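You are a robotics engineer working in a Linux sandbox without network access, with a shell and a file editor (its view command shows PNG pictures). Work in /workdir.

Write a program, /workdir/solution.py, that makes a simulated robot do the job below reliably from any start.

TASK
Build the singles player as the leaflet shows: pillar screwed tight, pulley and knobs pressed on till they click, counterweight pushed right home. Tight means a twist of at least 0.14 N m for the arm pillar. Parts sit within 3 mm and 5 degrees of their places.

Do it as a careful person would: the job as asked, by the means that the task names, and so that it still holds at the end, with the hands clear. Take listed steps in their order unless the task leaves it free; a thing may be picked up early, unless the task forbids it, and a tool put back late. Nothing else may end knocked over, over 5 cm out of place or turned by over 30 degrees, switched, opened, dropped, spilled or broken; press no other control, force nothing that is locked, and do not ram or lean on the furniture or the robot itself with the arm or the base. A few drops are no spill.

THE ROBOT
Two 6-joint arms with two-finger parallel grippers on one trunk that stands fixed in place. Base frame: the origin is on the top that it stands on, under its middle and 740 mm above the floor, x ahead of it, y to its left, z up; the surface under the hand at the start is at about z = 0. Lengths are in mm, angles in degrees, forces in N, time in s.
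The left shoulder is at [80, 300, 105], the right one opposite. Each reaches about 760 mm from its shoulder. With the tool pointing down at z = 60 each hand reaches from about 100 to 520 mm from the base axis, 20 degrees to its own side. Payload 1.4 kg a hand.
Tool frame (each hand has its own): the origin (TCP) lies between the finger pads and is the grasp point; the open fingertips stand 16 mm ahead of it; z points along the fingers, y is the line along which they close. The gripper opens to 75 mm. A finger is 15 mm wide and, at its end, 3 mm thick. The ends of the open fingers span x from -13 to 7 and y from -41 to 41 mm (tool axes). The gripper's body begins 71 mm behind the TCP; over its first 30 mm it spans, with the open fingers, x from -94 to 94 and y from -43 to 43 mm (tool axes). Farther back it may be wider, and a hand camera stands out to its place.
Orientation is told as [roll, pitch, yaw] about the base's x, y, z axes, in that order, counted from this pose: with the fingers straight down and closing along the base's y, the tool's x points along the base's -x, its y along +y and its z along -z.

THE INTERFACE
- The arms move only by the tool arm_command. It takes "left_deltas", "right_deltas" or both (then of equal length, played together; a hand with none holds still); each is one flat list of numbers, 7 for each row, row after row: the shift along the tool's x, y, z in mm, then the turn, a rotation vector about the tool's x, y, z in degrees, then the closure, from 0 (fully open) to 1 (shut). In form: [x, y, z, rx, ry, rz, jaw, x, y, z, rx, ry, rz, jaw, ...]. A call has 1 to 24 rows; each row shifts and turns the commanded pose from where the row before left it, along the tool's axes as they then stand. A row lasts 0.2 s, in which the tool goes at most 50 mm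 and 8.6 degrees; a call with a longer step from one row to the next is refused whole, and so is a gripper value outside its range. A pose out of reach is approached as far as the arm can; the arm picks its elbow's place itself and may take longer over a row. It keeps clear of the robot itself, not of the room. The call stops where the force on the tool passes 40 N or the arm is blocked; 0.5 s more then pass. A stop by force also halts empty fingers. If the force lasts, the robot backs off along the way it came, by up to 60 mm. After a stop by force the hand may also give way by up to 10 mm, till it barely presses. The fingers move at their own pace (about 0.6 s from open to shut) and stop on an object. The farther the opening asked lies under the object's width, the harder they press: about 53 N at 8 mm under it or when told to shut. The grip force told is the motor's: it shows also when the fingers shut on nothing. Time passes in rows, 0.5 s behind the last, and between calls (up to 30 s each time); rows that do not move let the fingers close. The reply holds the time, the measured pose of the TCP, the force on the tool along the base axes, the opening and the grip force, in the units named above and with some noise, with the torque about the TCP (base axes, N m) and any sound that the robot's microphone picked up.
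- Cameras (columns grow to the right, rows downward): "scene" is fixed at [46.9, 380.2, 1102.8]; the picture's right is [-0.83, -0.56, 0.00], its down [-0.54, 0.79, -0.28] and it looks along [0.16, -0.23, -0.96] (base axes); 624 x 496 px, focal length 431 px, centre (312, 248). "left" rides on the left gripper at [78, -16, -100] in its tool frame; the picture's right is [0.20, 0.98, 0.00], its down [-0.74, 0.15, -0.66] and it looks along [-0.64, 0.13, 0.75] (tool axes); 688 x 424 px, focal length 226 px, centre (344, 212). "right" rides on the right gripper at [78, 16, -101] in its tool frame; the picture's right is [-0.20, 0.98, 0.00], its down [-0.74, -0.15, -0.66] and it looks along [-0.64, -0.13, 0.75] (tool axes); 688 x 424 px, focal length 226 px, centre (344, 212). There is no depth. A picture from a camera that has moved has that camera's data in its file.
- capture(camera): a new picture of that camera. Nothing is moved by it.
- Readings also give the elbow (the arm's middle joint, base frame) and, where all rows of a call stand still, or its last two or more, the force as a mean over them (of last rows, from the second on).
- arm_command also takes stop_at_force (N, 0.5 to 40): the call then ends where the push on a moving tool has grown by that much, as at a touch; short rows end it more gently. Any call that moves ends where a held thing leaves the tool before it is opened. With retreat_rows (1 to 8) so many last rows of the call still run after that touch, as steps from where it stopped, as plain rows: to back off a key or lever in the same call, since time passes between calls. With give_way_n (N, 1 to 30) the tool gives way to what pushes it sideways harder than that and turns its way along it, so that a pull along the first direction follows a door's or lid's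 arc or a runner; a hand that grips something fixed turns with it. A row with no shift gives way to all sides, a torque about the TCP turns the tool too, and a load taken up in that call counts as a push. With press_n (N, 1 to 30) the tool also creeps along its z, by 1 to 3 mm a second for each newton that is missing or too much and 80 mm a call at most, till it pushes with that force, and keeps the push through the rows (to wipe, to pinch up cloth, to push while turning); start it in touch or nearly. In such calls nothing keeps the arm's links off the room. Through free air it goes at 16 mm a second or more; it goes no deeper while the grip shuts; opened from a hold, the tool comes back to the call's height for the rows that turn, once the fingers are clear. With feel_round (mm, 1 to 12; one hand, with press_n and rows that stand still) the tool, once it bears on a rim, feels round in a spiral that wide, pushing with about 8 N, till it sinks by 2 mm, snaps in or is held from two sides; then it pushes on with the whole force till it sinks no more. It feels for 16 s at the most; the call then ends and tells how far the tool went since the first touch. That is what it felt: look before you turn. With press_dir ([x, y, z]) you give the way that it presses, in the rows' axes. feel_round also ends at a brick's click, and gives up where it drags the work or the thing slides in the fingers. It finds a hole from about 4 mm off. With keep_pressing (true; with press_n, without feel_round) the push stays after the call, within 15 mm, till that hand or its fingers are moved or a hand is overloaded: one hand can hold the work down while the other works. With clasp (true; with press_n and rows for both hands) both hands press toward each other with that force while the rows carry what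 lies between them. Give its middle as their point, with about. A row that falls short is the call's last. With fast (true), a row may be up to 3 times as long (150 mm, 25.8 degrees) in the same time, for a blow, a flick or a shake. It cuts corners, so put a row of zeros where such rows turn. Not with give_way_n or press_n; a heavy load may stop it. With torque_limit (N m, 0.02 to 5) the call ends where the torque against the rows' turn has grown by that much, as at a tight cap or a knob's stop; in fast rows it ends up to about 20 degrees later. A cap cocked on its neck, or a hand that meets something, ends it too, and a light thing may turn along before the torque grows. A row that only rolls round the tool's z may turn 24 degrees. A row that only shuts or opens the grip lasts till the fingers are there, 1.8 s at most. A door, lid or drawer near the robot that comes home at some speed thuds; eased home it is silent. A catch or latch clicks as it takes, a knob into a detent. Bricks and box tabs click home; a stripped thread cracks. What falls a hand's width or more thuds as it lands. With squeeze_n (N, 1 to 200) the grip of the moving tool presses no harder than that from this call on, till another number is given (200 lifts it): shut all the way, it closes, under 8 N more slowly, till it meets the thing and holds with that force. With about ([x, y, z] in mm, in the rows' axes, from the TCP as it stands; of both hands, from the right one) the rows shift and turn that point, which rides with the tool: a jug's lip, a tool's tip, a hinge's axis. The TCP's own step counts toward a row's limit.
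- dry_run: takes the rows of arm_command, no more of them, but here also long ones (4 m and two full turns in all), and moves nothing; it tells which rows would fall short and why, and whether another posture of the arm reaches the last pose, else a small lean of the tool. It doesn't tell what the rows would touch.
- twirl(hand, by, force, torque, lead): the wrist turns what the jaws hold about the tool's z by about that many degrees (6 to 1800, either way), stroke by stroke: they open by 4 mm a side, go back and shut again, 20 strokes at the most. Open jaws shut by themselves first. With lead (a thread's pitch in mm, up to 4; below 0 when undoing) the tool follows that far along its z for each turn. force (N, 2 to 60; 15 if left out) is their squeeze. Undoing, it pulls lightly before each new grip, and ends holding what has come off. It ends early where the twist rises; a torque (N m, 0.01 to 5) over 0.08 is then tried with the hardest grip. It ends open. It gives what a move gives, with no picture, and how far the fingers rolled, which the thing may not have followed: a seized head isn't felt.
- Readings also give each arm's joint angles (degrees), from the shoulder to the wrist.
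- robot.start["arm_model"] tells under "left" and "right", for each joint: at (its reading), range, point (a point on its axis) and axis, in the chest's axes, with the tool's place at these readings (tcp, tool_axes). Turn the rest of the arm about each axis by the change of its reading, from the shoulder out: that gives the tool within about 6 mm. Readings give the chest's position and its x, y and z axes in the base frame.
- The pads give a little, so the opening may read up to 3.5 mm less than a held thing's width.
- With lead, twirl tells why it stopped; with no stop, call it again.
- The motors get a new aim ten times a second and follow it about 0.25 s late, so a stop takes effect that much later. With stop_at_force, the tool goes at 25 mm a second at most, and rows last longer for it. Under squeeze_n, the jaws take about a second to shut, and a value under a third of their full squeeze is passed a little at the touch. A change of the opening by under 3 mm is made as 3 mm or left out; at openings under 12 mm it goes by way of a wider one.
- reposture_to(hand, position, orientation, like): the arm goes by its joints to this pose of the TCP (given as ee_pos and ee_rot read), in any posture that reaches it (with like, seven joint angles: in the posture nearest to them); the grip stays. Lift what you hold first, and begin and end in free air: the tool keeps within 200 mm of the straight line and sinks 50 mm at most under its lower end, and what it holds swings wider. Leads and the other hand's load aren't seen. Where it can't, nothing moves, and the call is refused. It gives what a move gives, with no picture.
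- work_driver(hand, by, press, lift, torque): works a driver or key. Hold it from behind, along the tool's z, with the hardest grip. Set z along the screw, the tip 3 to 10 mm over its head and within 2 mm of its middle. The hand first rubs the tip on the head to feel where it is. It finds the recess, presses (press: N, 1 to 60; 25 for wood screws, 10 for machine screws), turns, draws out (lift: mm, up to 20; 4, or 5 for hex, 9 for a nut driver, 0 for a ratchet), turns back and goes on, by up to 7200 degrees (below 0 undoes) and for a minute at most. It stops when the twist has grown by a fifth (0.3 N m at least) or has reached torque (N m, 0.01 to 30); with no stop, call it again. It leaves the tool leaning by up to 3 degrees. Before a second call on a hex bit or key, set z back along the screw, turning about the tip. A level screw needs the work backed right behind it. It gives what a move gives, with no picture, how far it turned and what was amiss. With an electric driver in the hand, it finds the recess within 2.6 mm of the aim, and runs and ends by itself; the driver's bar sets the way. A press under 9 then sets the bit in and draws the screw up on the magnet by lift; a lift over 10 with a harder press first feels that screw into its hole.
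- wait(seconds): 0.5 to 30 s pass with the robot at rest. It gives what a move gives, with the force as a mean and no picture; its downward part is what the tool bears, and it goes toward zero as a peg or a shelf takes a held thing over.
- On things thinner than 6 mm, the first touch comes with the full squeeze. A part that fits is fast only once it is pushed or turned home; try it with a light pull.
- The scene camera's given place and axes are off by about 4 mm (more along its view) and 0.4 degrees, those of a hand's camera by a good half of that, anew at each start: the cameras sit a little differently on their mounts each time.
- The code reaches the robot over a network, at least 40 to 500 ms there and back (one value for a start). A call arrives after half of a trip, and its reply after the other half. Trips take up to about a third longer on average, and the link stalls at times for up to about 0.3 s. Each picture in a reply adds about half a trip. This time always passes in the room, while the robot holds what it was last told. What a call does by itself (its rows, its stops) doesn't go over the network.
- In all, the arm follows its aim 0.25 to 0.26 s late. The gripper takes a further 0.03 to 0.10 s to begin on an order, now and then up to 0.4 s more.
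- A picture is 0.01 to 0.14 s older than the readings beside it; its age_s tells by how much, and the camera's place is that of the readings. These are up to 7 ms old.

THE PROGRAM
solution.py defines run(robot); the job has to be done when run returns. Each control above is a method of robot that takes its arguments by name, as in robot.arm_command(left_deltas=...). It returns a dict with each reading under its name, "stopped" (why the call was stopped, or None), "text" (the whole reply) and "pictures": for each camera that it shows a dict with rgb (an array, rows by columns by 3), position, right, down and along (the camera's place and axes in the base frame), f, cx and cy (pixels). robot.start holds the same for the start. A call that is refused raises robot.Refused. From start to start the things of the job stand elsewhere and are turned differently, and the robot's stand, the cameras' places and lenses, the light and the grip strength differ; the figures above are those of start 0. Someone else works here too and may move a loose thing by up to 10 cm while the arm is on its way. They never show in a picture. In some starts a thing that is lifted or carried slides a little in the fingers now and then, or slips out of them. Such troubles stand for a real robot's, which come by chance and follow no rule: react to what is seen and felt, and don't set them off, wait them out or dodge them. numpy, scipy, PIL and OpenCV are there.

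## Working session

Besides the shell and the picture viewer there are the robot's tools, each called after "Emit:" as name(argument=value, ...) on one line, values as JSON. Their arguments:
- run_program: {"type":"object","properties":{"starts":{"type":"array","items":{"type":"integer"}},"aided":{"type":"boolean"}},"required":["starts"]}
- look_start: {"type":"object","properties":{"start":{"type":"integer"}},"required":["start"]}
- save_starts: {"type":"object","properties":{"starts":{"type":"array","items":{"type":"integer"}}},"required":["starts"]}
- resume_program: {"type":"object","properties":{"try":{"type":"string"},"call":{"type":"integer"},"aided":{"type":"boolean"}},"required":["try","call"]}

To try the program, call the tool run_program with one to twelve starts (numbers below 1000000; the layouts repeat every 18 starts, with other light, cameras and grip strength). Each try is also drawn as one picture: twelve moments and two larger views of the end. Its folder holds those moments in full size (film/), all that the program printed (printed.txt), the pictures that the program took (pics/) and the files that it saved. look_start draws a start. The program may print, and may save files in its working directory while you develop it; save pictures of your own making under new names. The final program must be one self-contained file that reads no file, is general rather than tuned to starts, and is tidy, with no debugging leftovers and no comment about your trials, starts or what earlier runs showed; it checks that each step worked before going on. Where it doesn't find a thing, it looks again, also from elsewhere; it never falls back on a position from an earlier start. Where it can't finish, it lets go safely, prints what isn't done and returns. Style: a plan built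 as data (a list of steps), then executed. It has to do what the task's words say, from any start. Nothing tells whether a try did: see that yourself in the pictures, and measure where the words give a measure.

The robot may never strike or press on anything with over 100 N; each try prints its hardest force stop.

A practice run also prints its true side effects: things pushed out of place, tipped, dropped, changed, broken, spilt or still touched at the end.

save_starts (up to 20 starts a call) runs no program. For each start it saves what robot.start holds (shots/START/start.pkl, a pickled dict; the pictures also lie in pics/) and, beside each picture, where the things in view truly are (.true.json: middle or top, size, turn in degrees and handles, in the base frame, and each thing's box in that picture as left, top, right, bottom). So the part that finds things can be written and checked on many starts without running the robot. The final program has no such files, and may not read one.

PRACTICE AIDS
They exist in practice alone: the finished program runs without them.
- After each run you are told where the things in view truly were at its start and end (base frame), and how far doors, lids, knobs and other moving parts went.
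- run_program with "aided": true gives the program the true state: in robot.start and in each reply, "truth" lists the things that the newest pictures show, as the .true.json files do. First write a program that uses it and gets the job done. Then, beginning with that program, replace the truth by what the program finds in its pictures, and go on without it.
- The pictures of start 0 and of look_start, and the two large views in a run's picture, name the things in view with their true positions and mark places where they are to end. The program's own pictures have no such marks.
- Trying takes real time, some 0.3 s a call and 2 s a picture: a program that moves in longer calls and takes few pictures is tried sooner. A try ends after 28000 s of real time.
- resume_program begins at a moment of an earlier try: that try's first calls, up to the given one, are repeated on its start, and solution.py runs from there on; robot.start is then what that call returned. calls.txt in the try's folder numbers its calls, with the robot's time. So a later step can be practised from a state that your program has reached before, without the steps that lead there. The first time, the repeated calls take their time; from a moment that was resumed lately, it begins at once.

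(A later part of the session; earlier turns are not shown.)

```bash
cd /workdir; cat src/e_cell.py src/g_plan.py
```

```text
# ---------------------------------------------------------------- the work cell: what stands where, and ways through it

FLAT = (12, 12, .01, .01, .01, 3)       # the spread for a thing that lies level at a known height
GROUND = ('table', 'blue')


def joint_path(arm, stations, step, swing):
    """Joint angles from station to station, slowing down at each."""
    path = []
    for a, b in zip(stations, stations[1:]):
        points = np.array([arm.frames(a + (b - a) * t)[-1][:3, 3] for t in np.linspace(0, 1, 4)])
        n = int(max(norm(np.diff(points, axis=0)).sum() / step, norm(b - a) / swing)) + 2
        t = np.arange(1, n + 1) / n
        path += list(a + (b - a) * (t - .12 * np.sin(2 * np.pi * t))[:, None])
    return path


def raised(arm, q, lift):
    """A posture like q with the hand higher; it draws in and tips outward as the joints demand."""
    foot, _, _, wrist, _ = arm.frames(q)
    out, _, up = unmove(foot, wrist[:3, 3]) + (-20, 0, lift)
    angles = arm.elbow(min(out, np.sqrt(max(500 ** 2 - up ** 2, 0))), up) if lift else None
    return q if angles is None else np.clip(np.r_[q[0], angles, q[1:4].sum() - angles.sum(), q[4:]], LOW + 2, HIGH - 2)


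class Cell:
    def __init__(self, robot):
        self.robot = robot
        self.arms = [Arm(robot, 'left'), Arm(robot, 'right')]
        self.mat = self.plinth = self.leaflet = self.first_view = None
        self.loose = {}         # where the parts lie that are not built in
        self.built = []         # the steps that are done
        self.views = []

    def other(self, arm):
        return self.arms[arm is self.arms[0]]

    def assembly(self):
        return [solid for step in self.built for solid in placed(step.part.solids, self.plinth @ step.seat)]

    def things(self, but=None):
        """The solids of all that stands on the mat and the table."""
        loose = [solid for part, X in self.loose.items() if part is not but for solid in placed(part.solids, X)]
        return [*placed(PLINTH, self.plinth), *self.assembly(), *loose, *placed(LEAFLET, self.leaflet), *STAND]

    def on_mat(self, points):
        """How far inside the mat's edge these points lie."""
        beyond = abs(unmove(self.mat, points)[..., :2]) - MAT[0].posts[0]
        return MAT[0].rounded - norm(np.maximum(beyond, 0)) - np.minimum(beyond.max(-1), 0)

    def laid(self, part, attitude, spot):
        """The part's pose if it rests in that attitude with its middle over the spot."""
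        X = shift(*spot[:2] - part.middle(attitude)[:2]) @ attitude
        return shift(z=MAT_TOP * (self.on_mat(part.middle(X)) > 0) - part.lowest(X)) @ X

    def lies_flat(self, part, X, margin):
        """Whether the part keeps that far from the mat's edge."""
        inside = self.on_mat(dots_of(placed(part.solids, X)))
        return inside.min() > margin or inside.max() < -margin

    def obstacles(self, arm, but=None, parked=False):
        hand, links = self.other(arm).body(PARKED if parked else None)
        return Obstacles([TABLE, *placed(MAT, self.mat), *self.things(but), *hand, *links])

    def room(self, arm, q, obstacles, enough, load=(), width=None):
        """The least gap between the arm, with what it holds, and all else."""
        hand, links = arm.body(q, width)
        movers = hand + placed(load, arm.tool(q))
        least = obstacles.room(movers + links[1:], enough)
        return least if least < 0 else Obstacles(links[:2]).room(movers, least)

    def route(self, arm, goal, load=(), margin=14.):
        """Stations in joint space that lead to the goal clear of everything."""
        obstacles, ends = self.obstacles(arm), (arm.q, goal)
        spots = [arm.tool(q)[:3, 3] for q in ends]
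        snug = [self.room(arm, q, obstacles, margin, load) - 1.5 for q in ends]

        def free(stations, margin):
            path = joint_path(arm, stations, 9, 2.5)
            for i in np.argsort(np.arange(len(path)) % 5, kind='stable'):
                at = arm.tool(path[i])[:3, 3]
                need = min(margin, *(gap + max(0, norm(at - spot) - 35) / 4 for gap, spot in zip(snug, spots)))
                if self.room(arm, path[i], obstacles, need, load) < need:
                    return False
            return not any(arm.cramped(q) for q in path[::3]) or arm.allows(path, len(path) - 2)

        def arches():
            for lift in (0, 20, 45, 80, 130, 190):
                top = max(spot[2] for spot in spots) + lift
                for lifts in ((lift, lift), [top - spot[2] for spot in spots]):
                    yield [arm.q, *(raised(arm, q, up) for q, up in zip(ends, lifts) if up > 1), goal]

        def detours():
            random = np.random.default_rng(0)
            for _ in range(60):
                first, last = (raised(arm, q, random.uniform(20, 200)) for q in ends)
                between = np.r_[(first[0] + last[0]) / 2, PARKED[1:]] + random.normal(size=6) * (15, 15, 20, 15, 20, 50)
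                yield [arm.q, first, np.clip(between, LOW + 3, HIGH - 3), last, goal]

        for ways, share in ((arches, 1), (arches, .6), (detours, .6), (arches, .3), (detours, .3)):
            for stations in ways():
                if free(stations, margin * share):
                    return stations
        raise Trouble(f'the {arm.name} arm finds no free way')

    def travel(self, arm, goal, load=(), margin=14.):
        if not arm.drive(joint_path(arm, self.route(arm, goal, load, margin), 36, 7)):
            raise Trouble(f'the {arm.name} arm was stopped on its way')

    def park(self, arm):
        if abs(arm.q - PARKED).max() > 3:
            self.travel(arm, PARKED)

    def look(self, arm):
        view = arm.look()
        view.screens += sum(self.other(arm).body(), [])
        self.views.append(view)
        return view

    def overview(self):
        view = View(self.robot.capture(camera='scene')['pictures']['scene'])
        view.screens = [solid for arm in self.arms for solid in sum(arm.body(), [])]
        return view

    # Finding the big things

    def find_flat(self, views, solids, against, z, spread, turns):
        """Where a big thing of one colour lies, from the patch of that colour."""
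        proofs = [(view.eye, *view.evidence(solids[0].colour, against, 7)) for view in views]
        spots = np.vstack([eye + (far - eye)[votes > 0] * ((z - eye[2]) / (far[votes > 0, 2:] - eye[2]))
                           for eye, far, votes in proofs])
        if len(spots) < 20:
            raise Trouble(f'nothing {solids[0].colour} is in sight')

        def score(v):
            solid = solids[0].moved(shift(v[0], v[1], z) @ rz(v[2]))
            return sum(votes[solid.hides(eye, far)].sum() for eye, far, votes in proofs)

        x, y, yaw = max((best_of(score, (*np.median(spots, axis=0)[:2], yaw), spread) for yaw in turns), key=score)
        return shift(x, y, z) @ rz(yaw)

    def find_plinth(self, views):
        rough = self.find_flat(views, PLINTH, GROUND, PLINTH_TOP, (30, 30, 20), (0, 60, 120))
        fits = [fit(views, PLINTH, rough @ rz(yaw), FLAT) for yaw in (0, 180)]
        self.plinth = max(fits, key=lambda f: fit(views, PLINTH[1:], f.pose, (1,) * 6, rounds=(1,)).support).pose

    def find_leaflet(self, views):
        proofs = [(view.eye, *view.evidence('white', GROUND + ('black',), 9)) for view in views]

        def pose(v):
            return levelled(self.mat, 0) @ shift(183 + np.clip(v[0], -25, 25), v[1]) @ rz(np.clip(v[2], -5, 5))

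        def score(v):
            solid = LEAFLET[0].moved(pose(v))
            return sum(votes[solid.hides(eye, far)].sum() for eye, far, votes in proofs)

        self.leaflet = pose(best_of(score, (0, 0, 0), (5, 70, 1)))

    def get_bearings(self):
        """Lifts the arms out of the way and finds the mat, the plinth and the leaflet."""
        for arm in self.arms:
            arm.drive(joint_path(arm, [arm.q, raised(arm, arm.q, 90), PARKED], 36, 7))
        view = self.first_view = self.overview()
        self.mat = self.find_flat([view], MAT, ['table'], MAT_TOP, (25, 70, 4), (0,))
        self.mat = fit([view], MAT, self.mat, FLAT, rounds=FINE).pose
        self.find_plinth([view])
        self.find_leaflet([view])

    # Calibration

    def lookouts(self, arm):
        """Many postures that keep the hand high, each with its camera's pose."""
        random, found = np.random.default_rng(arm.side + 1), []
        for q in random.uniform((-110, -45, 50, 25, 50, -112), (110, 45, 130, 85, 130, 112), (9000, 6)):
            tool = arm.tool(q)
            camera = tool @ arm.mount
            if 140 < tool[2, 3] < 300 and tool[2, 2] < -.65 and camera[2, 2] < -.45 and camera[2, 3] > 200:
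                found.append((q, camera))
        return found

    @staticmethod
    def in_frame(camera, points):
        """Which points a hand's camera at that pose has in its picture, past the gripper."""
        p = unmove(camera, points)
        across, down = abs(p[..., 0]) / np.maximum(p[..., 2], 1), p[..., 1] / np.maximum(p[..., 2], 1)
        return (across < 1.4) & (abs(down) < .86) & ((down < -.15) | (across > .9))

    def calibration_postures(self, arm, count):
        """Postures as unlike as can be that all show the plinth from nearby."""
        corners = move(self.plinth, [(x, y, 0) for x in (-125, 0, 125) for y in (-100, 0, 100)])
        rated = sorted(self.lookouts(arm), key=lambda pair: norm(pair[1][:3, 3] - self.plinth[:3, 3])
                       - 45 * self.in_frame(pair[1], corners).sum())
        obstacles = self.obstacles(arm, parked=True)
        pool = np.array(list(itertools.islice(
            (q for q, _ in rated if self.room(arm, q, obstacles, 45) >= 45), 150)))
        chosen = [pool[0]]
        while len(chosen) < count:
            apart = [norm((pool - q) / (1.5, 1, 1, 1, 1, 3)) for q in chosen]
            chosen.append(pool[np.argmax(np.min(apart, axis=0))])
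        return sorted(chosen, key=lambda q: q[5])

    def sightings(self, view, rough):
        """The plinth's and the mat's pose in a picture's own frame, each with the weight it deserves."""
        marks = {'plinth': (PLINTH, self.plinth), 'mat': (MAT, self.mat)}
        twisted = EYE
        if rough:
            proofs = [(MAT[0].moved(self.mat), *view.evidence('blue', ['table'], 12)),
                      (PLINTH[0].moved(self.plinth), *view.evidence('brown', GROUND, 12))]

            def turned(v):
                return view.T @ twist(np.r_[0, 0, 0, v]) @ inv(view.T)

            twisted = turned(best_of(lambda v: sum(votes[solid.moved(turned(v)).hides(view.eye, far)].sum()
                                                   for solid, far, votes in proofs), (0, 0, 0), (3, 3, 3), 6, 30))
        found = []
        for name, (solids, X) in marks.items():
            screens = placed(PLINTH[:1] * (name == 'mat'), twisted @ self.plinth)
            screens += placed(LEAFLET, twisted @ self.leaflet) + STAND
            spread = (12, 12, 12, 2, 2, 2) if rough else (3, 3, 3, .6, .6, .6)
            seen = fit([view], solids, twisted @ X, spread, view.T, COARSE if rough else FINE, screens)
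            if seen.support > .45 and seen.count > 60:
                scatter = np.linalg.inv(seen.info + 1e-5 * np.eye(6)) + np.diag(np.repeat((.5, .15), 3) ** 2)
                found.append((view, name, inv(view.T) @ seen.pose, np.linalg.cholesky(np.linalg.inv(scatter)).T))
        return found

    def adjust(self, sightings):
        """Finds the arms' errors and the plinth's and mat's places that explain the sightings best."""
        usual = np.array([1.5, 1.5, 1.5, 4, 3, 3, 20, 20, 15, .5, .5, .5])

        def unpack(x):
            return ({arm: x[12 * i:12 * i + 12] for i, arm in enumerate(self.arms)},
                    {'plinth': shift(*x[24:26], PLINTH_TOP) @ rz(x[26]), 'mat': shift(*x[27:29], MAT_TOP) @ rz(x[29])})

        def misses(x):
            errors, marks = unpack(x)
            out = [weight @ untwist(inv(view.arm.tool(view.q, errors[view.arm]) @ view.arm.mount)
                                    @ marks[name] @ inv(seen)) for view, name, seen, weight in sightings]
            out = [miss / np.sqrt(1 + norm(miss) / 6) for miss in out]
            for arm in self.arms:
                drift = arm.tool(arm.home, errors[arm]) - arm.frames(arm.home)[-1]
                out += [errors[arm] / usual, drift[:3, 3] / 4]
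            return np.concatenate(out)

        start = np.concatenate([*(arm.errors for arm in self.arms),
                                *((X[0, 3], X[1, 3], heading(X[:, 0])) for X in (self.plinth, self.mat))])
        errors, marks = unpack(least_squares(misses, start, x_scale='jac', ftol=1e-4).x)
        self.plinth, self.mat = marks['plinth'], marks['mat']
        for arm in self.arms:
            arm.errors = errors[arm]
        for view in self.views:
            view.arm.aim_view(view)

    def calibrate(self):
        for arm in self.arms:
            views = []
            for q in self.calibration_postures(arm, 7):
                self.travel(arm, q, margin=40)
                views.append(self.look(arm))
            self.travel(arm, PARKED, margin=40)
            arm.find_mount(views)
            for view in views:
                arm.aim_view(view)
        self.adjust([seen for view in self.views for seen in self.sightings(view, True) if seen[1] == 'plinth'])
        self.mat = self.find_flat(self.views[::2], MAT, ['table'], MAT_TOP, (25, 70, 4), (0,))
        self.find_leaflet(self.views[1::2] + [self.first_view])
        for rough in (True, False):
            self.adjust([seen for view in self.views for seen in self.sightings(view, rough)])


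# ---------------------------------------------------------------- planning grips and the way of a part to its seat

SLACK = 11.         # how much wider than a part the fingers stand as they come and go
HOVER = 42.         # how far above its grip the hand stops to look at a part
STEEPEST = np.cos(np.radians(54))


def bite(part, lean):
    """The tool's pose on a part, leaning so from its axis: as deep as what lies under the part allows."""
    low, high = part.band
    for height, depth in itertools.product((.5, .6, .7, .8), np.arange(5, 14.1, .5)):
        G = shift(z=low + (high - low) * (height if abs(lean) < 90 else 1 - height)) @ ry(lean + 180) @ shift(z=-depth)
        tips = move(G, FINGER)
        if ((abs(lean) > 60 or tips[:, 2].min() > low + 1.7) and (abs(lean) < 120 or tips[:, 2].max() < high - 1.7)
                and (not 35 < abs(lean) < 145 or (-np.sign(lean) * tips[:, 0]).max() < part.width(0) / 2 - 1.7)):
            return G
    return None


def squared(part, X):
    """The pose of a round part, turned about its axis so that its y is level."""
    return X if part.folds or abs(X[2, 2]) > .9999 else X @ rz(heading(X[2, :2]))


@dataclass
class Hold:
    """One way for an arm to have a part at some pose."""
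    arm: Arm
    pose: np.ndarray    # the part's
    grip: np.ndarray    # the tool's, in the part's frame
    width: float
    cost: float

    @property
    def tool(self):
        return self.pose @ self.grip


class Planner:
    """Finds the next carry for a step: to the seat if that can be done, else to where the part can be taken anew."""

    def __init__(self, cell, step, shunned=()):
        self.cell, self.step, self.part, self.shunned = cell, step, step.part, shunned
        self.obstacles = {arm: cell.obstacles(arm, self.part, parked=True) for arm in cell.arms}
        bites = ((lean, bite(self.part, lean)) for lean in np.arange(-172.5, 180.1, 7.5))
        self.bites = {lean: G for lean, G in bites if G is not None}
        self.known = {}

    def fits(self, hold, way, reach):
        """Whether the hand is clear there, and can come along `way` from as far as `reach`."""
        arm, own = hold.arm, Obstacles(placed(self.part.solids, hold.pose))
        postures = []
        for back in (0, reach, reach / 2):
            q = arm.solve(shift(*way * back) @ hold.tool, 2.5 if back == 0 else 1.5)
            if q is None:
                return False
            hand, links = arm.body(q, hold.width + SLACK)
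            if (self.obstacles[arm].room(hand[:2], 1., 1.) < 1. or own.room(hand, 2., 2.) < 2.
                    or self.obstacles[arm].room(hand[2:], 5., 5.) < 5. or self.obstacles[arm].room(links[1:], 8., 8.) < 8.
                    or Obstacles(links[:2]).room(hand, 6., 6.) < 6.):
                return False
            postures.append(q)
        there, above, between = postures
        return not any(arm.cramped(q) for q in postures) or arm.allows(
            [*joint_path(arm, [arm.q, raised(arm, above, 120)], 150, 30), above, between, there], 3)

    def holds(self, poses, way=UP, reach=HOVER, leans=None):
        """The best hold of each kind on the part, for any of the poses (each comes with a cost)."""
        part, kinds = self.part, {}
        for (X, extra), side in itertools.product(poses, part.sides or np.arange(0, 360, 15)):
            for lean in leans or self.bites:
                grip = rz(side) @ self.bites[lean]
                T = X @ grip
                if T[2, 2] > -STEEPEST or abs(T[2, 1]) > .6:
                    continue
                for arm in self.cell.arms:
                    q = arm.solve(T, 2.5) if norm(T[:2, 3] - (60, 300 * arm.side)) < 680 else None
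                    if q is not None:
                        cost = (extra + np.exp(-np.minimum(q - LOW, HIGH - q) / 7).sum() + 2 * abs(T[2, 1])
                                + 2 * (T[2, 0] + .15) ** 2 + np.exp((30 - q[2]) / 8)
                                + sum(3 for bad in self.shunned if norm(untwist(inv(bad) @ T)) < 25))
                        kind = arm.name, lean, side if part.folds else None
                        kinds.setdefault(kind, []).append(Hold(arm, X, grip, part.width(side), cost))
        best = {kind: next((hold for hold in sorted(holds, key=lambda h: h.cost) if self.fits(hold, way, reach)), None)
                for kind, holds in kinds.items()}
        return {kind: hold for kind, hold in best.items() if hold}

    def seatings(self):
        step, seat = self.step, self.cell.plinth @ self.step.seat
        poses = [(seat @ rz(360 * k / self.part.folds), 0) for k in range(self.part.folds)] or [(seat, 0)]
        return self.holds(poses, seat[:3, 2], step.travel + 10, [0] if step.how == 'screw' else None)

    def takings(self, X):
        key = X.tobytes()
            self.known[key] = self.holds([(squared(self.part, X), 0)])

    def puttings(self, X):
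        """Like takings; a round part may also be let go a little short of upright."""
        holds = dict(self.takings(X))
        if X[2, 2] > .99 and not self.part.folds:
            leans = [lean for lean in self.bites if 40 < abs(lean) < 70]
            poses = [(X @ rz(yaw) @ ry(tilt), 1 + tilt / 8) for yaw in range(0, 360, 45) for tilt in (8, 16)]
            poses = [(shift(z=self.part.lowest(X) - self.part.lowest(Y)) @ Y, cost) for Y, cost in poses]
            holds = {**self.holds(poses, leans=leans), **holds}
        return holds

    def rests(self, start, lying):
        """Free places to put the part down, the handiest first."""
        cell, part = self.cell, self.part
        feet = np.array([(60, 300), (60, -300)])
        near = [feet[np.argmin(norm(feet - X[:2, 3]))] for X in (start, cell.plinth @ self.step.seat)]
        spots = np.array(list(itertools.product(range(100, 460, 30), range(-600, 601, 30))), float)
        awkward = sum(np.square((norm(spots - foot) - 320) / 60) for foot in near) + norm(spots - start[:2, 3]) / 200
        things, used = Obstacles(cell.things(part)), []
        yaws = range(0, 360, 45) if lying or part.folds else (0,)
        for spot in spots[np.argsort(awkward)]:
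            if len(used) < 10 and all(norm(spot - other) > 50 for other in used):
                poses = [cell.laid(part, rz(yaw) @ ry(90 * lying), spot) for yaw in yaws]
                poses = [X for X in poses if cell.lies_flat(part, X, 10) and things.room(placed(part.solids, X), 28) >= 28]
                used += [spot] * bool(poses)
                yield from poses

    @staticmethod
    def match(takings, puttings):
        kinds = [kind for kind in takings if kind in puttings]
        return min(((takings[k], puttings[k]) for k in kinds), key=lambda p: p[0].cost + p[1].cost, default=None)

    def next_carry(self, X):
        """The holds at which to take the part and to let it go, and whether that is in its seat."""
        seatings, takings = self.seatings(), self.takings(X)
        if not seatings or not takings:
            raise Trouble(f'no hand can get at the {self.part.name} or at its seat')
        direct = self.match(takings, seatings)
        if direct:
            return *direct, True
        sideways, good = self.step.how == 'push', []
        for Y in self.rests(X, sideways):
            if self.match(self.takings(Y), seatings):
                good.append(self.puttings(Y) if X[2, 2] < .5 else self.takings(Y))
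                carry = self.match(takings, good[-1])
                if carry:
                    return *carry, False
        fallback = None
        for Y in self.rests(X, X[2, 2] < .5):
            carry = self.match(takings, self.takings(Y))
            fallback = fallback or carry
            if carry and any(self.match(self.takings(Y), onward) for onward in good):
                return *carry, False
        if not fallback:
            raise Trouble(f'there is no way to bring the {self.part.name} to its seat')
        return *fallback, False
```

```bash
cd /workdir; cat src/h_job.py; cat dev/hook.py dev/x3.py dev/rp.py dev/pv.py dev/lg.py
```

```text
# ---------------------------------------------------------------- taking parts and fitting them

def lined_up(part, X, goal):
    """Of all the poses in which the part would look as at `goal`, the one nearest to X."""
    if part.two_faced and X[:3, 2] @ goal[:3, 2] < 0:
        goal = goal @ shift(z=2 * part.solids[0].middle[2]) @ rx(180)
    M = inv(goal) @ X
    yaw = heading((M[0, 0] + M[1, 1], M[1, 0] - M[0, 1]))
    return goal @ rz(np.round(yaw * part.folds / 360) * 360 / part.folds if part.folds else yaw)


class Builder(Cell):
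    def __init__(self, robot):
        super().__init__(robot)
        self.held = None        # the hold that an arm has on a part now

    def reach(self, arm, T, load=()):
        q = arm.solve(T, .5)
        if q is None:
            raise Trouble(f'the {arm.name} arm cannot reach there')
        self.park(self.other(arm))
        self.travel(arm, q, load)

    def withdraw(self, arm, height=HOVER):
        """Lifts the hand straight up, as far as it can."""
        for share in (1, .7, .4):
            path = arm.straight(shift(z=height * share) @ arm.tool(), step=12)
            if path:
                return arm.drive(path)

    def pick(self, part, hold):
        arm = hold.arm
        arm.jaw = min(OPEN, hold.width + SLACK)
        self.reach(arm, shift(z=HOVER) @ hold.tool)
        X = lined_up(part, hold.pose, self.study(self.look(arm), part))
        if norm(X[:3, 3] - hold.pose[:3, 3]) > 14:
            self.loose[part] = X
            return False
        self.note('pick', part, X=X, planned=hold.pose)
        goal = X @ hold.grip
        arm.glide(shift(z=12) @ goal, 12)
        arm.glide(goal, 5)
        arm.settle(goal, 1.3)
        self.note('grip', part, miss=untwist(inv(goal) @ arm.tool()))
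        grip = inv(X) @ arm.tool()
        arm.grip(0)
        self.note('width', part, w=arm.width - hold.width)
        if not -5 < arm.width - hold.width < 2.5:
            raise Trouble(f'the {part.name} is not rightly between the fingers')
        del self.loose[part]
        self.held = Hold(arm, X, hold.grip @ shift(*untwist(inv(hold.grip) @ grip)[:3] * (1, 0, 1)), hold.width, 0)
        self.taken = self.held.grip
        self.withdraw(arm)
        self.inspect(self.look(arm), part)
        return True

    def inspect(self, view, part, screens=()):
        """Measures how the part sits in the fingers."""
        held = self.held
        T = held.arm.tool(view.q)
        seen = fit([view], part.solids, T @ inv(self.taken), (3, 1, 3, .1, .1, .1), T, screens=screens)
        free = fit([view], part.solids, seen.pose, (5, 5, 5, 2, 8, 2), T, COARSE[1:], screens=screens)
        tilt = untwist(inv(T) @ free.pose @ self.taken)[3:]
        self.note('held', part, change=untwist(inv(T) @ seen.pose @ self.taken)[:3], tilt=tilt, support=seen.support, fs=free.support)
        if norm(tilt) > 5 and free.support > seen.support + .03:
            seen = free
        held.grip = inv(seen.pose) @ T
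        return seen

    def load(self, part):
        return placed(part.solids, inv(self.held.grip))

    def aim_for(self, part, X):
        """The tool's pose that brings the held part to X, or to a pose as good."""
        arm, grip = self.held.arm, self.held.grip
        return lined_up(part, arm.tool() @ inv(grip), X) @ grip

    def let_go(self):
        arm, width, self.held = self.held.arm, self.held.width, None
        arm.grip(width + SLACK)
        self.withdraw(arm)

    def put_down(self, part, hold):
        arm = hold.arm
        self.reach(arm, shift(z=HOVER) @ hold.tool, self.load(part))
        self.inspect(self.look(arm), part)
        goal = self.aim_for(part, hold.pose)
        arm.glide(shift(z=6) @ goal, 12)
        arm.settle(shift(z=6) @ goal, 1.5)
        arm.push(goal, -UP, 3, 3)
        arm.ease()
        self.note('put', part, miss=untwist(inv(goal) @ arm.tool()))
        X = arm.tool() @ inv(self.held.grip)
        self.loose[part] = self.laid(part, levelled(X, 0) if X[2, 2] > .9 else X, part.middle(X))
        self.let_go()
        self.loose[part] = self.study(self.look(arm), part)

    def sight_plinth(self, view, step, screens):
        """The plinth's pose as this picture tells it, most exactly about the step's seat."""
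        model = PLINTH + placed(self.assembly(), inv(self.plinth))
        about = self.plinth @ shift(*step.seat[:3, 3])
        seen = fit([view], model, self.plinth, (5, 5, 4, 1, 1, 1.5), about, screens=screens)
        self.note('plinth', step.part, change=untwist(inv(about) @ seen.pose @ inv(self.plinth) @ about), support=seen.support)
        if seen.support < .4:
            raise Trouble('the plinth is not where it was')
        return seen.pose

    def sight_seat(self, step):
        arm, part = self.held.arm, step.part
        view = self.look(arm)
        self.inspect(view, part)
        return self.sight_plinth(view, step, placed(self.load(part), arm.tool())) @ step.seat

    def offer(self, step, hold, again):
        """Brings the part to just short of where it first touches. Gives the tool's pose for the part's seat."""
        arm, part = hold.arm, step.part
        if not again:
            self.reach(arm, hold.pose @ shift(z=step.travel + 10) @ hold.grip, self.load(part))
        for gap in (5, 2.5):
            seat = self.sight_seat(step)
            goal = self.aim_for(part, seat)
            near = shift(*seat[:3, 2] * (step.travel + gap)) @ goal
            arm.glide(near, 6)
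        arm.settle(near, .8)
        self.note('offer', part, miss=untwist(inv(near) @ arm.tool()))
        return goal, seat[:3, 2]

    def insert(self, step, hold):
        arm, part = hold.arm, step.part
        for attempt in range(4):
            goal, way = self.offer(step, hold, attempt)
            arm.heard = ''
            short = arm.push(goal, -way, 4)
            self.note('enter', part, short=short, miss=untwist(inv(goal) @ arm.tool()), f=arm.force, T=1)
            if short > step.travel - min(8, .4 * step.travel) and attempt % 2:
                arm.ease()
                arm.send([arm.aim] * 3, press_n=8, press_dir=(-way @ arm.tool()[:3, :3]).tolist(), feel_round=5)
                arm.recentre()
                short = arm.push(goal, -way, 4)
                self.note('felt', part, short=short, miss=untwist(inv(goal) @ arm.tool()), f=arm.force, T=1)
            if short < step.travel - min(8, .4 * step.travel):
                break
            arm.ease()
            arm.glide(shift(*way * 6) @ arm.tool(), 4, 0 * way)
        else:
            raise Trouble('no entry')
        if step.how == 'screw':
            arm.ease()
            for _ in range(3):
                arm.take(self.robot.twirl(hand=arm.name, by=1440, force=20, torque=.22, lead=1.5))
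                self.note('twirl', part, miss=untwist(inv(goal) @ arm.tool()), w=arm.width, T=1)
                if 'tight' in arm.text or 'twist' in arm.text:
                    break
            arm.recentre()
        else:
            if step.how != 'slip' or short > 1:
                short = arm.push(goal, -way, 26, 5)
                self.note('pressed', part, short=short, miss=untwist(inv(goal) @ arm.tool()), f=arm.force, T=1)
            arm.ease()
            seat = self.sight_seat(step); self.note('SEATED', part, off=untwist(inv(seat) @ arm.tool() @ inv(self.held.grip)), T=1)
        self.let_go()

    def check(self, step, arm):
        view = self.look(arm)
        plinth = self.sight_plinth(view, step, placed(step.part.solids, self.plinth @ step.seat))
        seat = plinth @ step.seat
        screens = placed(PLINTH[:1] + placed(self.assembly(), inv(self.plinth)), plinth)
        seen = fit([view], step.part.solids, seat, (1, 1, 5, 1, 1, 3), seat)
        self.note('check', step.part, off=untwist(inv(seat) @ seen.pose), support=seen.support, n=seen.count)

    def carry_out(self, step):
        part = step.part
        for _ in range(6):
            take, put, final = Planner(self, step).next_carry(self.loose[part])
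            if not self.pick(part, take):
                continue
            if final:
                self.insert(step, put)
                self.check(step, put.arm)
                self.built.append(step)
                return
            self.put_down(part, put)
        raise Trouble('too many carries')


# ======== development hook
import pickle as _pk, time as _time
np.set_printoptions(suppress=True, precision=2, linewidth=200)
class Spy:
    def __init__(s, robot):
        s.r = robot; s.start = robot.start; s.Refused = robot.Refused; s.log = []; s.cks = {}; s.n0 = 0; s.truth = {}; s.last = robot.start; s.t0 = _time.time()
        s.note(robot.start)
    @property
    def n(s): return s.n0 + len(s.log)
    def checkpoint(s, c):
        arms = [{k: copy.deepcopy(v) for k, v in a.__dict__.items() if k not in ('robot', 'camera_body')} for a in c.arms]
        s.cks[s.n] = dict(arms=arms, mat=c.mat, plinth=c.plinth, leaflet=c.leaflet, loose={p.name: X for p, X in c.loose.items()}, built=len(c.built), truth=copy.deepcopy(s.truth))
        print(f'== checkpoint {s.n}: built {len(c.built)}', flush=True)
    def restore(s, folder, n, cls):
        ck = _pk.load(open(folder + '/data.pkl', 'rb'))['cks'][n]; s.n0 = n
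        c = cls.__new__(cls); st = s.start; s.start = _pk.load(open('/workdir/shots/0/start.pkl', 'rb')); c.__init__(s); s.start = st
        for a, d in zip(c.arms, ck['arms']): a.__dict__.update(d)
        c.mat, c.plinth, c.leaflet, c.built = ck['mat'], ck['plinth'], ck['leaflet'], PLAN[:ck['built']]
        c.loose = {p: ck['loose'][p.name] for p in PARTS if p.name in ck['loose']}; s.truth = ck['truth']
        if 't' not in s.last: s.last = dict(t=0)
        return c
    def note(s, r):
        for t in r.get('truth') or []: s.truth[t['name']] = t
    def __getattr__(s, name):
        def call(**k):
            r = getattr(s.r, name)(**k); s.note(r)
            if 't' in r: s.last = r
            s.log.append((name, k, {a: b for a, b in r.items() if a != 'pictures'}, {c: {a: b for a, b in p.items() if a != 'rgb'} for c, p in r.get('pictures', {}).items()}))
            extra = [l for l in r['text'].split('\n') if not re.match(r'(t:|left_|right_|chest|left joints|right joints|stops so far)', l)]
            if r['stopped']: extra.append('STOPPED ' + r['stopped'][:90])
            if extra and name not in ('capture', 'dry_run'): print(f'   [{s.n}]', name, *[f'{a}={b}' for a, b in k.items() if 'deltas' not in a and a != 'press_dir'], ':', ' | '.join(extra))
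            return r
        return call
    def save(s, **more):
        _pk.dump(dict(log=s.log, cks=s.cks, n0=s.n0, start={a: b for a, b in s.start.items() if a != 'pictures'}, **more), open('data.pkl', 'wb'))
        print('calls', len(s.log), 'pictures', sum(l[0] == 'capture' for l in s.log), 'wall', round(_time.time() - s.t0), 'cpu', round(_time.process_time()), 'sim', s.last['t'])
def true_pose(part, t, cell):
    c = np.array(t['centre'], float); R = rz(t['yaw'])
    if t['tilt'] > 60: R = R @ (rx(-90) if part is WEIGHT else ry(-90))
    elif t['tilt'] > 3:
        g = np.array([cell.on_mat(c + d) - cell.on_mat(c - d) for d in np.eye(3)[:2]]); R = rz(heading(g)) @ ry(-t['tilt'])
    P = dots_of(part.solids)
    return shift(*c) @ R @ shift(*-(P.min(0) + P.max(0)) / 2)
def true_fix(c, T):
    t = T['walnut plinth']; c.plinth = shift(*t['centre'][:2], PLINTH_TOP) @ rz(t['yaw'])
    t = T['counterweight']; t = T.get('blue work mat', dict(centre=[t['centre'][0], t['centre'][1] + 275])); c.mat = shift(*t['centre'][:2], MAT_TOP)
    t = T.get('singles player leaflet', dict(centre=[t['centre'][0] + 280, t['centre'][1]], yaw=-90)); c.leaflet = shift(*t['centre'][:2]) @ rz(t['yaw'] + 90) @ shift(-96)
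class Replay:
    """Gives back the replies of an earlier try."""
    class Refused(Exception): pass
    def __init__(s, folder, n=0):
        import glob
        d = _pk.load(open(folder + '/data.pkl', 'rb')); s.log = d['log']; s.i = n - d['n0']; s.folder = folder
        files = sorted(glob.glob(folder + '/pics/*.png'), key=lambda f: int(f.split('/')[-1].split('_')[0]))
        s.start = dict(d['start'], pictures={})
        for f in files:
            if f.split('/')[-1].startswith('000_'):
                import json; s.start['pictures'][f.split('_')[-1][:-4]] = dict({k: np.array(v) for k, v in json.load(open(f[:-3] + 'json')).items()}, rgb=cv2.imread(f)[..., ::-1].copy())
        shots = [i for i, l in enumerate(s.log) if l[0] == 'capture']
        s.files = dict(zip(shots, files[len(files) - len(shots):]))
    def __getattr__(s, name):
        def call(**k):
            if s.i >= len(s.log): raise SystemExit('end of log')
            n, _, r, pics = s.log[s.i]
            if n != name: raise SystemExit(f'diverged at {s.i}: {name} for {n}')
            r = dict(r, pictures={c: dict(p, rgb=cv2.imread(s.files[s.i])[..., ::-1].copy()) for c, p in pics.items()}); s.i += 1
            return r
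        return call
def _note(self, what, part, T=0, **k):
    o = []
    for a, b in k.items():
        if isinstance(b, np.ndarray) and b.shape == (4, 4): b = np.r_[part.middle(b), angle_between(b[:3, 2], UP)]
        o.append(f'{a}={np.round(b, 1 if np.ndim(b) else 2)}')
    t = self.robot.truth.get(part.name, {})
    tr = ''
    if (T or what in ('pick', 'check', 'held', 'offer')) and t:
        p = self.robot.truth['walnut plinth']; P = shift(*p['centre'][:2], PLINTH_TOP) @ rz(p['yaw'])
        seat = P @ PLAN[PARTS.index(part)].seat; D = dots_of(part.solids)
        rel = np.array(t['centre']) - move(seat, (D.min(0) + D.max(0)) / 2)
        tr = f" TRUE {t['centre'] if what == 'pick' or norm(rel) > 70 else 'rel' + str(rel.round(1))} yaw {t['yaw']} tilt {t['tilt']}"
        if what == 'check': tr += f" ft {t['foot_top_z']} plinth {p['centre']} {p['yaw']}"
    print(f'[{self.robot.n} t{self.robot.last["t"]:.0f}]', part.name.split()[-1], what, *o, tr, flush=True)
Builder.note = _note
Arm.trace = lambda self, short, force: print(f'({short:.0f}|{force:.0f}|{norm(self.force):.0f})', end='')
def _study(self, view, part):
    X = self.loose[part]
    tilted = 3 < angle_between(X[:3, 2], UP) < 60
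    f = fit([view], part.solids, X, (8, 8, 4, *((5, 5) if tilted else (.05, .05)), 5), screens=self.things(part))
    self.note('study', part, support=f.support, n=f.count, change=part.middle(f.pose) - part.middle(X))
    self.views = self.views[-3:]
    if f.support < .45:
        t = self.robot.truth[part.name]; Y = true_pose(part, t, self); print('MOVED?', t)
        Y = Y if 3 < t['tilt'] < 60 or part is WEIGHT else self.laid(part, Y, part.middle(Y))
        if norm(part.middle(Y) - part.middle(X)) > 14: return Y
        return fit([view], part.solids, Y, (8, 8, 4, .1, .1, 5), screens=self.things(part)).pose
    return f.pose
Builder.study = _study
RESUME = None
def run(robot):
    spy = Spy(robot)
    try:
        if RESUME: c = spy.restore(*RESUME, Builder)
        else:
            c = Builder(spy); c.get_bearings(); c.calibrate()
            T = spy.truth; p = T['walnut plinth']; G = c.plinth @ inv(shift(*p['centre'][:2], PLINTH_TOP) @ rz(p['yaw']))
            print('gauge', untwist(inv(c.plinth) @ G @ c.plinth), [a.errors for a in c.arms])
            for part in PARTS:
                X = G @ true_pose(part, T[part.name], c)
                c.loose[part] = X if 3 < T[part.name]['tilt'] < 60 or part is WEIGHT else c.laid(part, X, part.middle(X))
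        globals()['CELL'] = c
        for step in PLAN[len(c.built):]:
            spy.checkpoint(c)
            try: c.carry_out(step)
            except Trouble as e:
                print('TROUBLE', e); spy.checkpoint(c); break
        else:
            for a in c.arms: c.park(a)
    finally:
        if not isinstance(robot, Replay): spy.save()

import sys;sys.path.insert(0,'/workdir')
import solution as S
from solution import *
def replay(folder,n=0):
    folder='/workdir/runs/'+folder
    S.RESUME=(folder,n) if n else None
    try: S.run(Replay(folder,n))
    except SystemExit as e: print('STOP',e)
    return S.CELL
import sys;sys.path.insert(0,'/workdir/dev')
from solh import *
def views_of(folder):
    """{call: view with the calibrated pose}, truth after each call"""
    f='/workdir/runs/'+folder;R=Replay(f,_pk_load(f)['n0']);d=_pk_load(f)
    class F: start=__import__('pickle').load(open('/workdir/shots/0/start.pkl','rb'));Refused=Exception
    spy=Spy(F);c=spy.restore(f,min(d['cks']),Cell);T=dict(spy.truth);out={}
    for i,(n,k,r,p) in enumerate(d['log']):
        for t in r.get('truth') or []: T[t['name']]=t
        if 't' in r:
            for a in c.arms: a.take(r)
        if n=='capture' and k['camera']!='scene':
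            arm=c.arms[k['camera']=='right'];out[i+1+d['n0']]=(arm,arm.q,arm.width,R.files[i],p[k['camera']],dict(T))
    def get(n):
        arm,q,w,file,p,T=out[n];v=View(dict(p,rgb=cv2.imread(file)[...,::-1].copy()));v.arm,v.q,v.width,v.truth=arm,q,w,T;arm.aim_view(v);return v
    return c,get,out,d
def _pk_load(f): return __import__('pickle').load(open(f+'/data.pkl','rb'))
def tile(v,solids,centre,half=45,sc=5,draw=True):
    u=v.pixels(centre[None])[0].round().astype(int);o=u-half
    im=cv2.resize(np.pad(v.rgb[...,::-1],((200,200),(200,200),(0,0)))[o[1]+200:o[1]+200+2*half,o[0]+200:o[0]+200+2*half],None,fx=sc,fy=sc,interpolation=cv2.INTER_CUBIC)
    if draw:
        P=np.vstack([s.edges(v.eye)[0] for s in solids]);P=P[v.sees(P,(),solids)]
        for x,y in (v.pixels(P)-o+.5)*sc-.5: cv2.circle(im,(int(round(x)),int(round(y))),1,(0,255,0),-1)
    return im
def sheet(ims,n=4):
    h=max(i.shape[0] for i in ims);w=max(i.shape[1] for i in ims)
    ims=[np.pad(i,((0,h-i.shape[0]),(0,w-i.shape[1]),(0,0))) for i in ims];ims+=[0*ims[0]]*(-len(ims)%n)
    cv2.imwrite('/workdir/dev/v.png',np.vstack([np.hstack(ims[i:i+n]) for i in range(0,len(ims),n)]))
def seat_of(v,c,part):
    f=fit([v],PLINTH,c.plinth,(5,5,4,1,1,1.5));return f.pose@PLAN[PARTS.index(part)].seat
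import pickle,sys,numpy as np
np.set_printoptions(suppress=True,precision=1,linewidth=200)
d=pickle.load(open(f'/workdir/runs/{sys.argv[1]}/data.pkl','rb'));h=sys.argv[2]
for i in range(int(sys.argv[3]),int(sys.argv[4])+1):
    n,k,r,p=d['log'][i-1-d['n0']]
    if n=='capture': continue
    rows=np.reshape(k.get(h+'_deltas',np.zeros(7)),(-1,7))
    print(i,n[:7],len(rows),rows[:,:6].sum(0),round(75*(1-rows[-1,6])),{a:b for a,b in k.items() if 'deltas' not in a and a!='press_dir'},r['t'],r[h+'_ee_pos'],r[h+'_ee_rot'],r[h+'_force'],r[h+'_width'],r[h+'_grasp_force'],(r['stopped'] or '')[:60])
```

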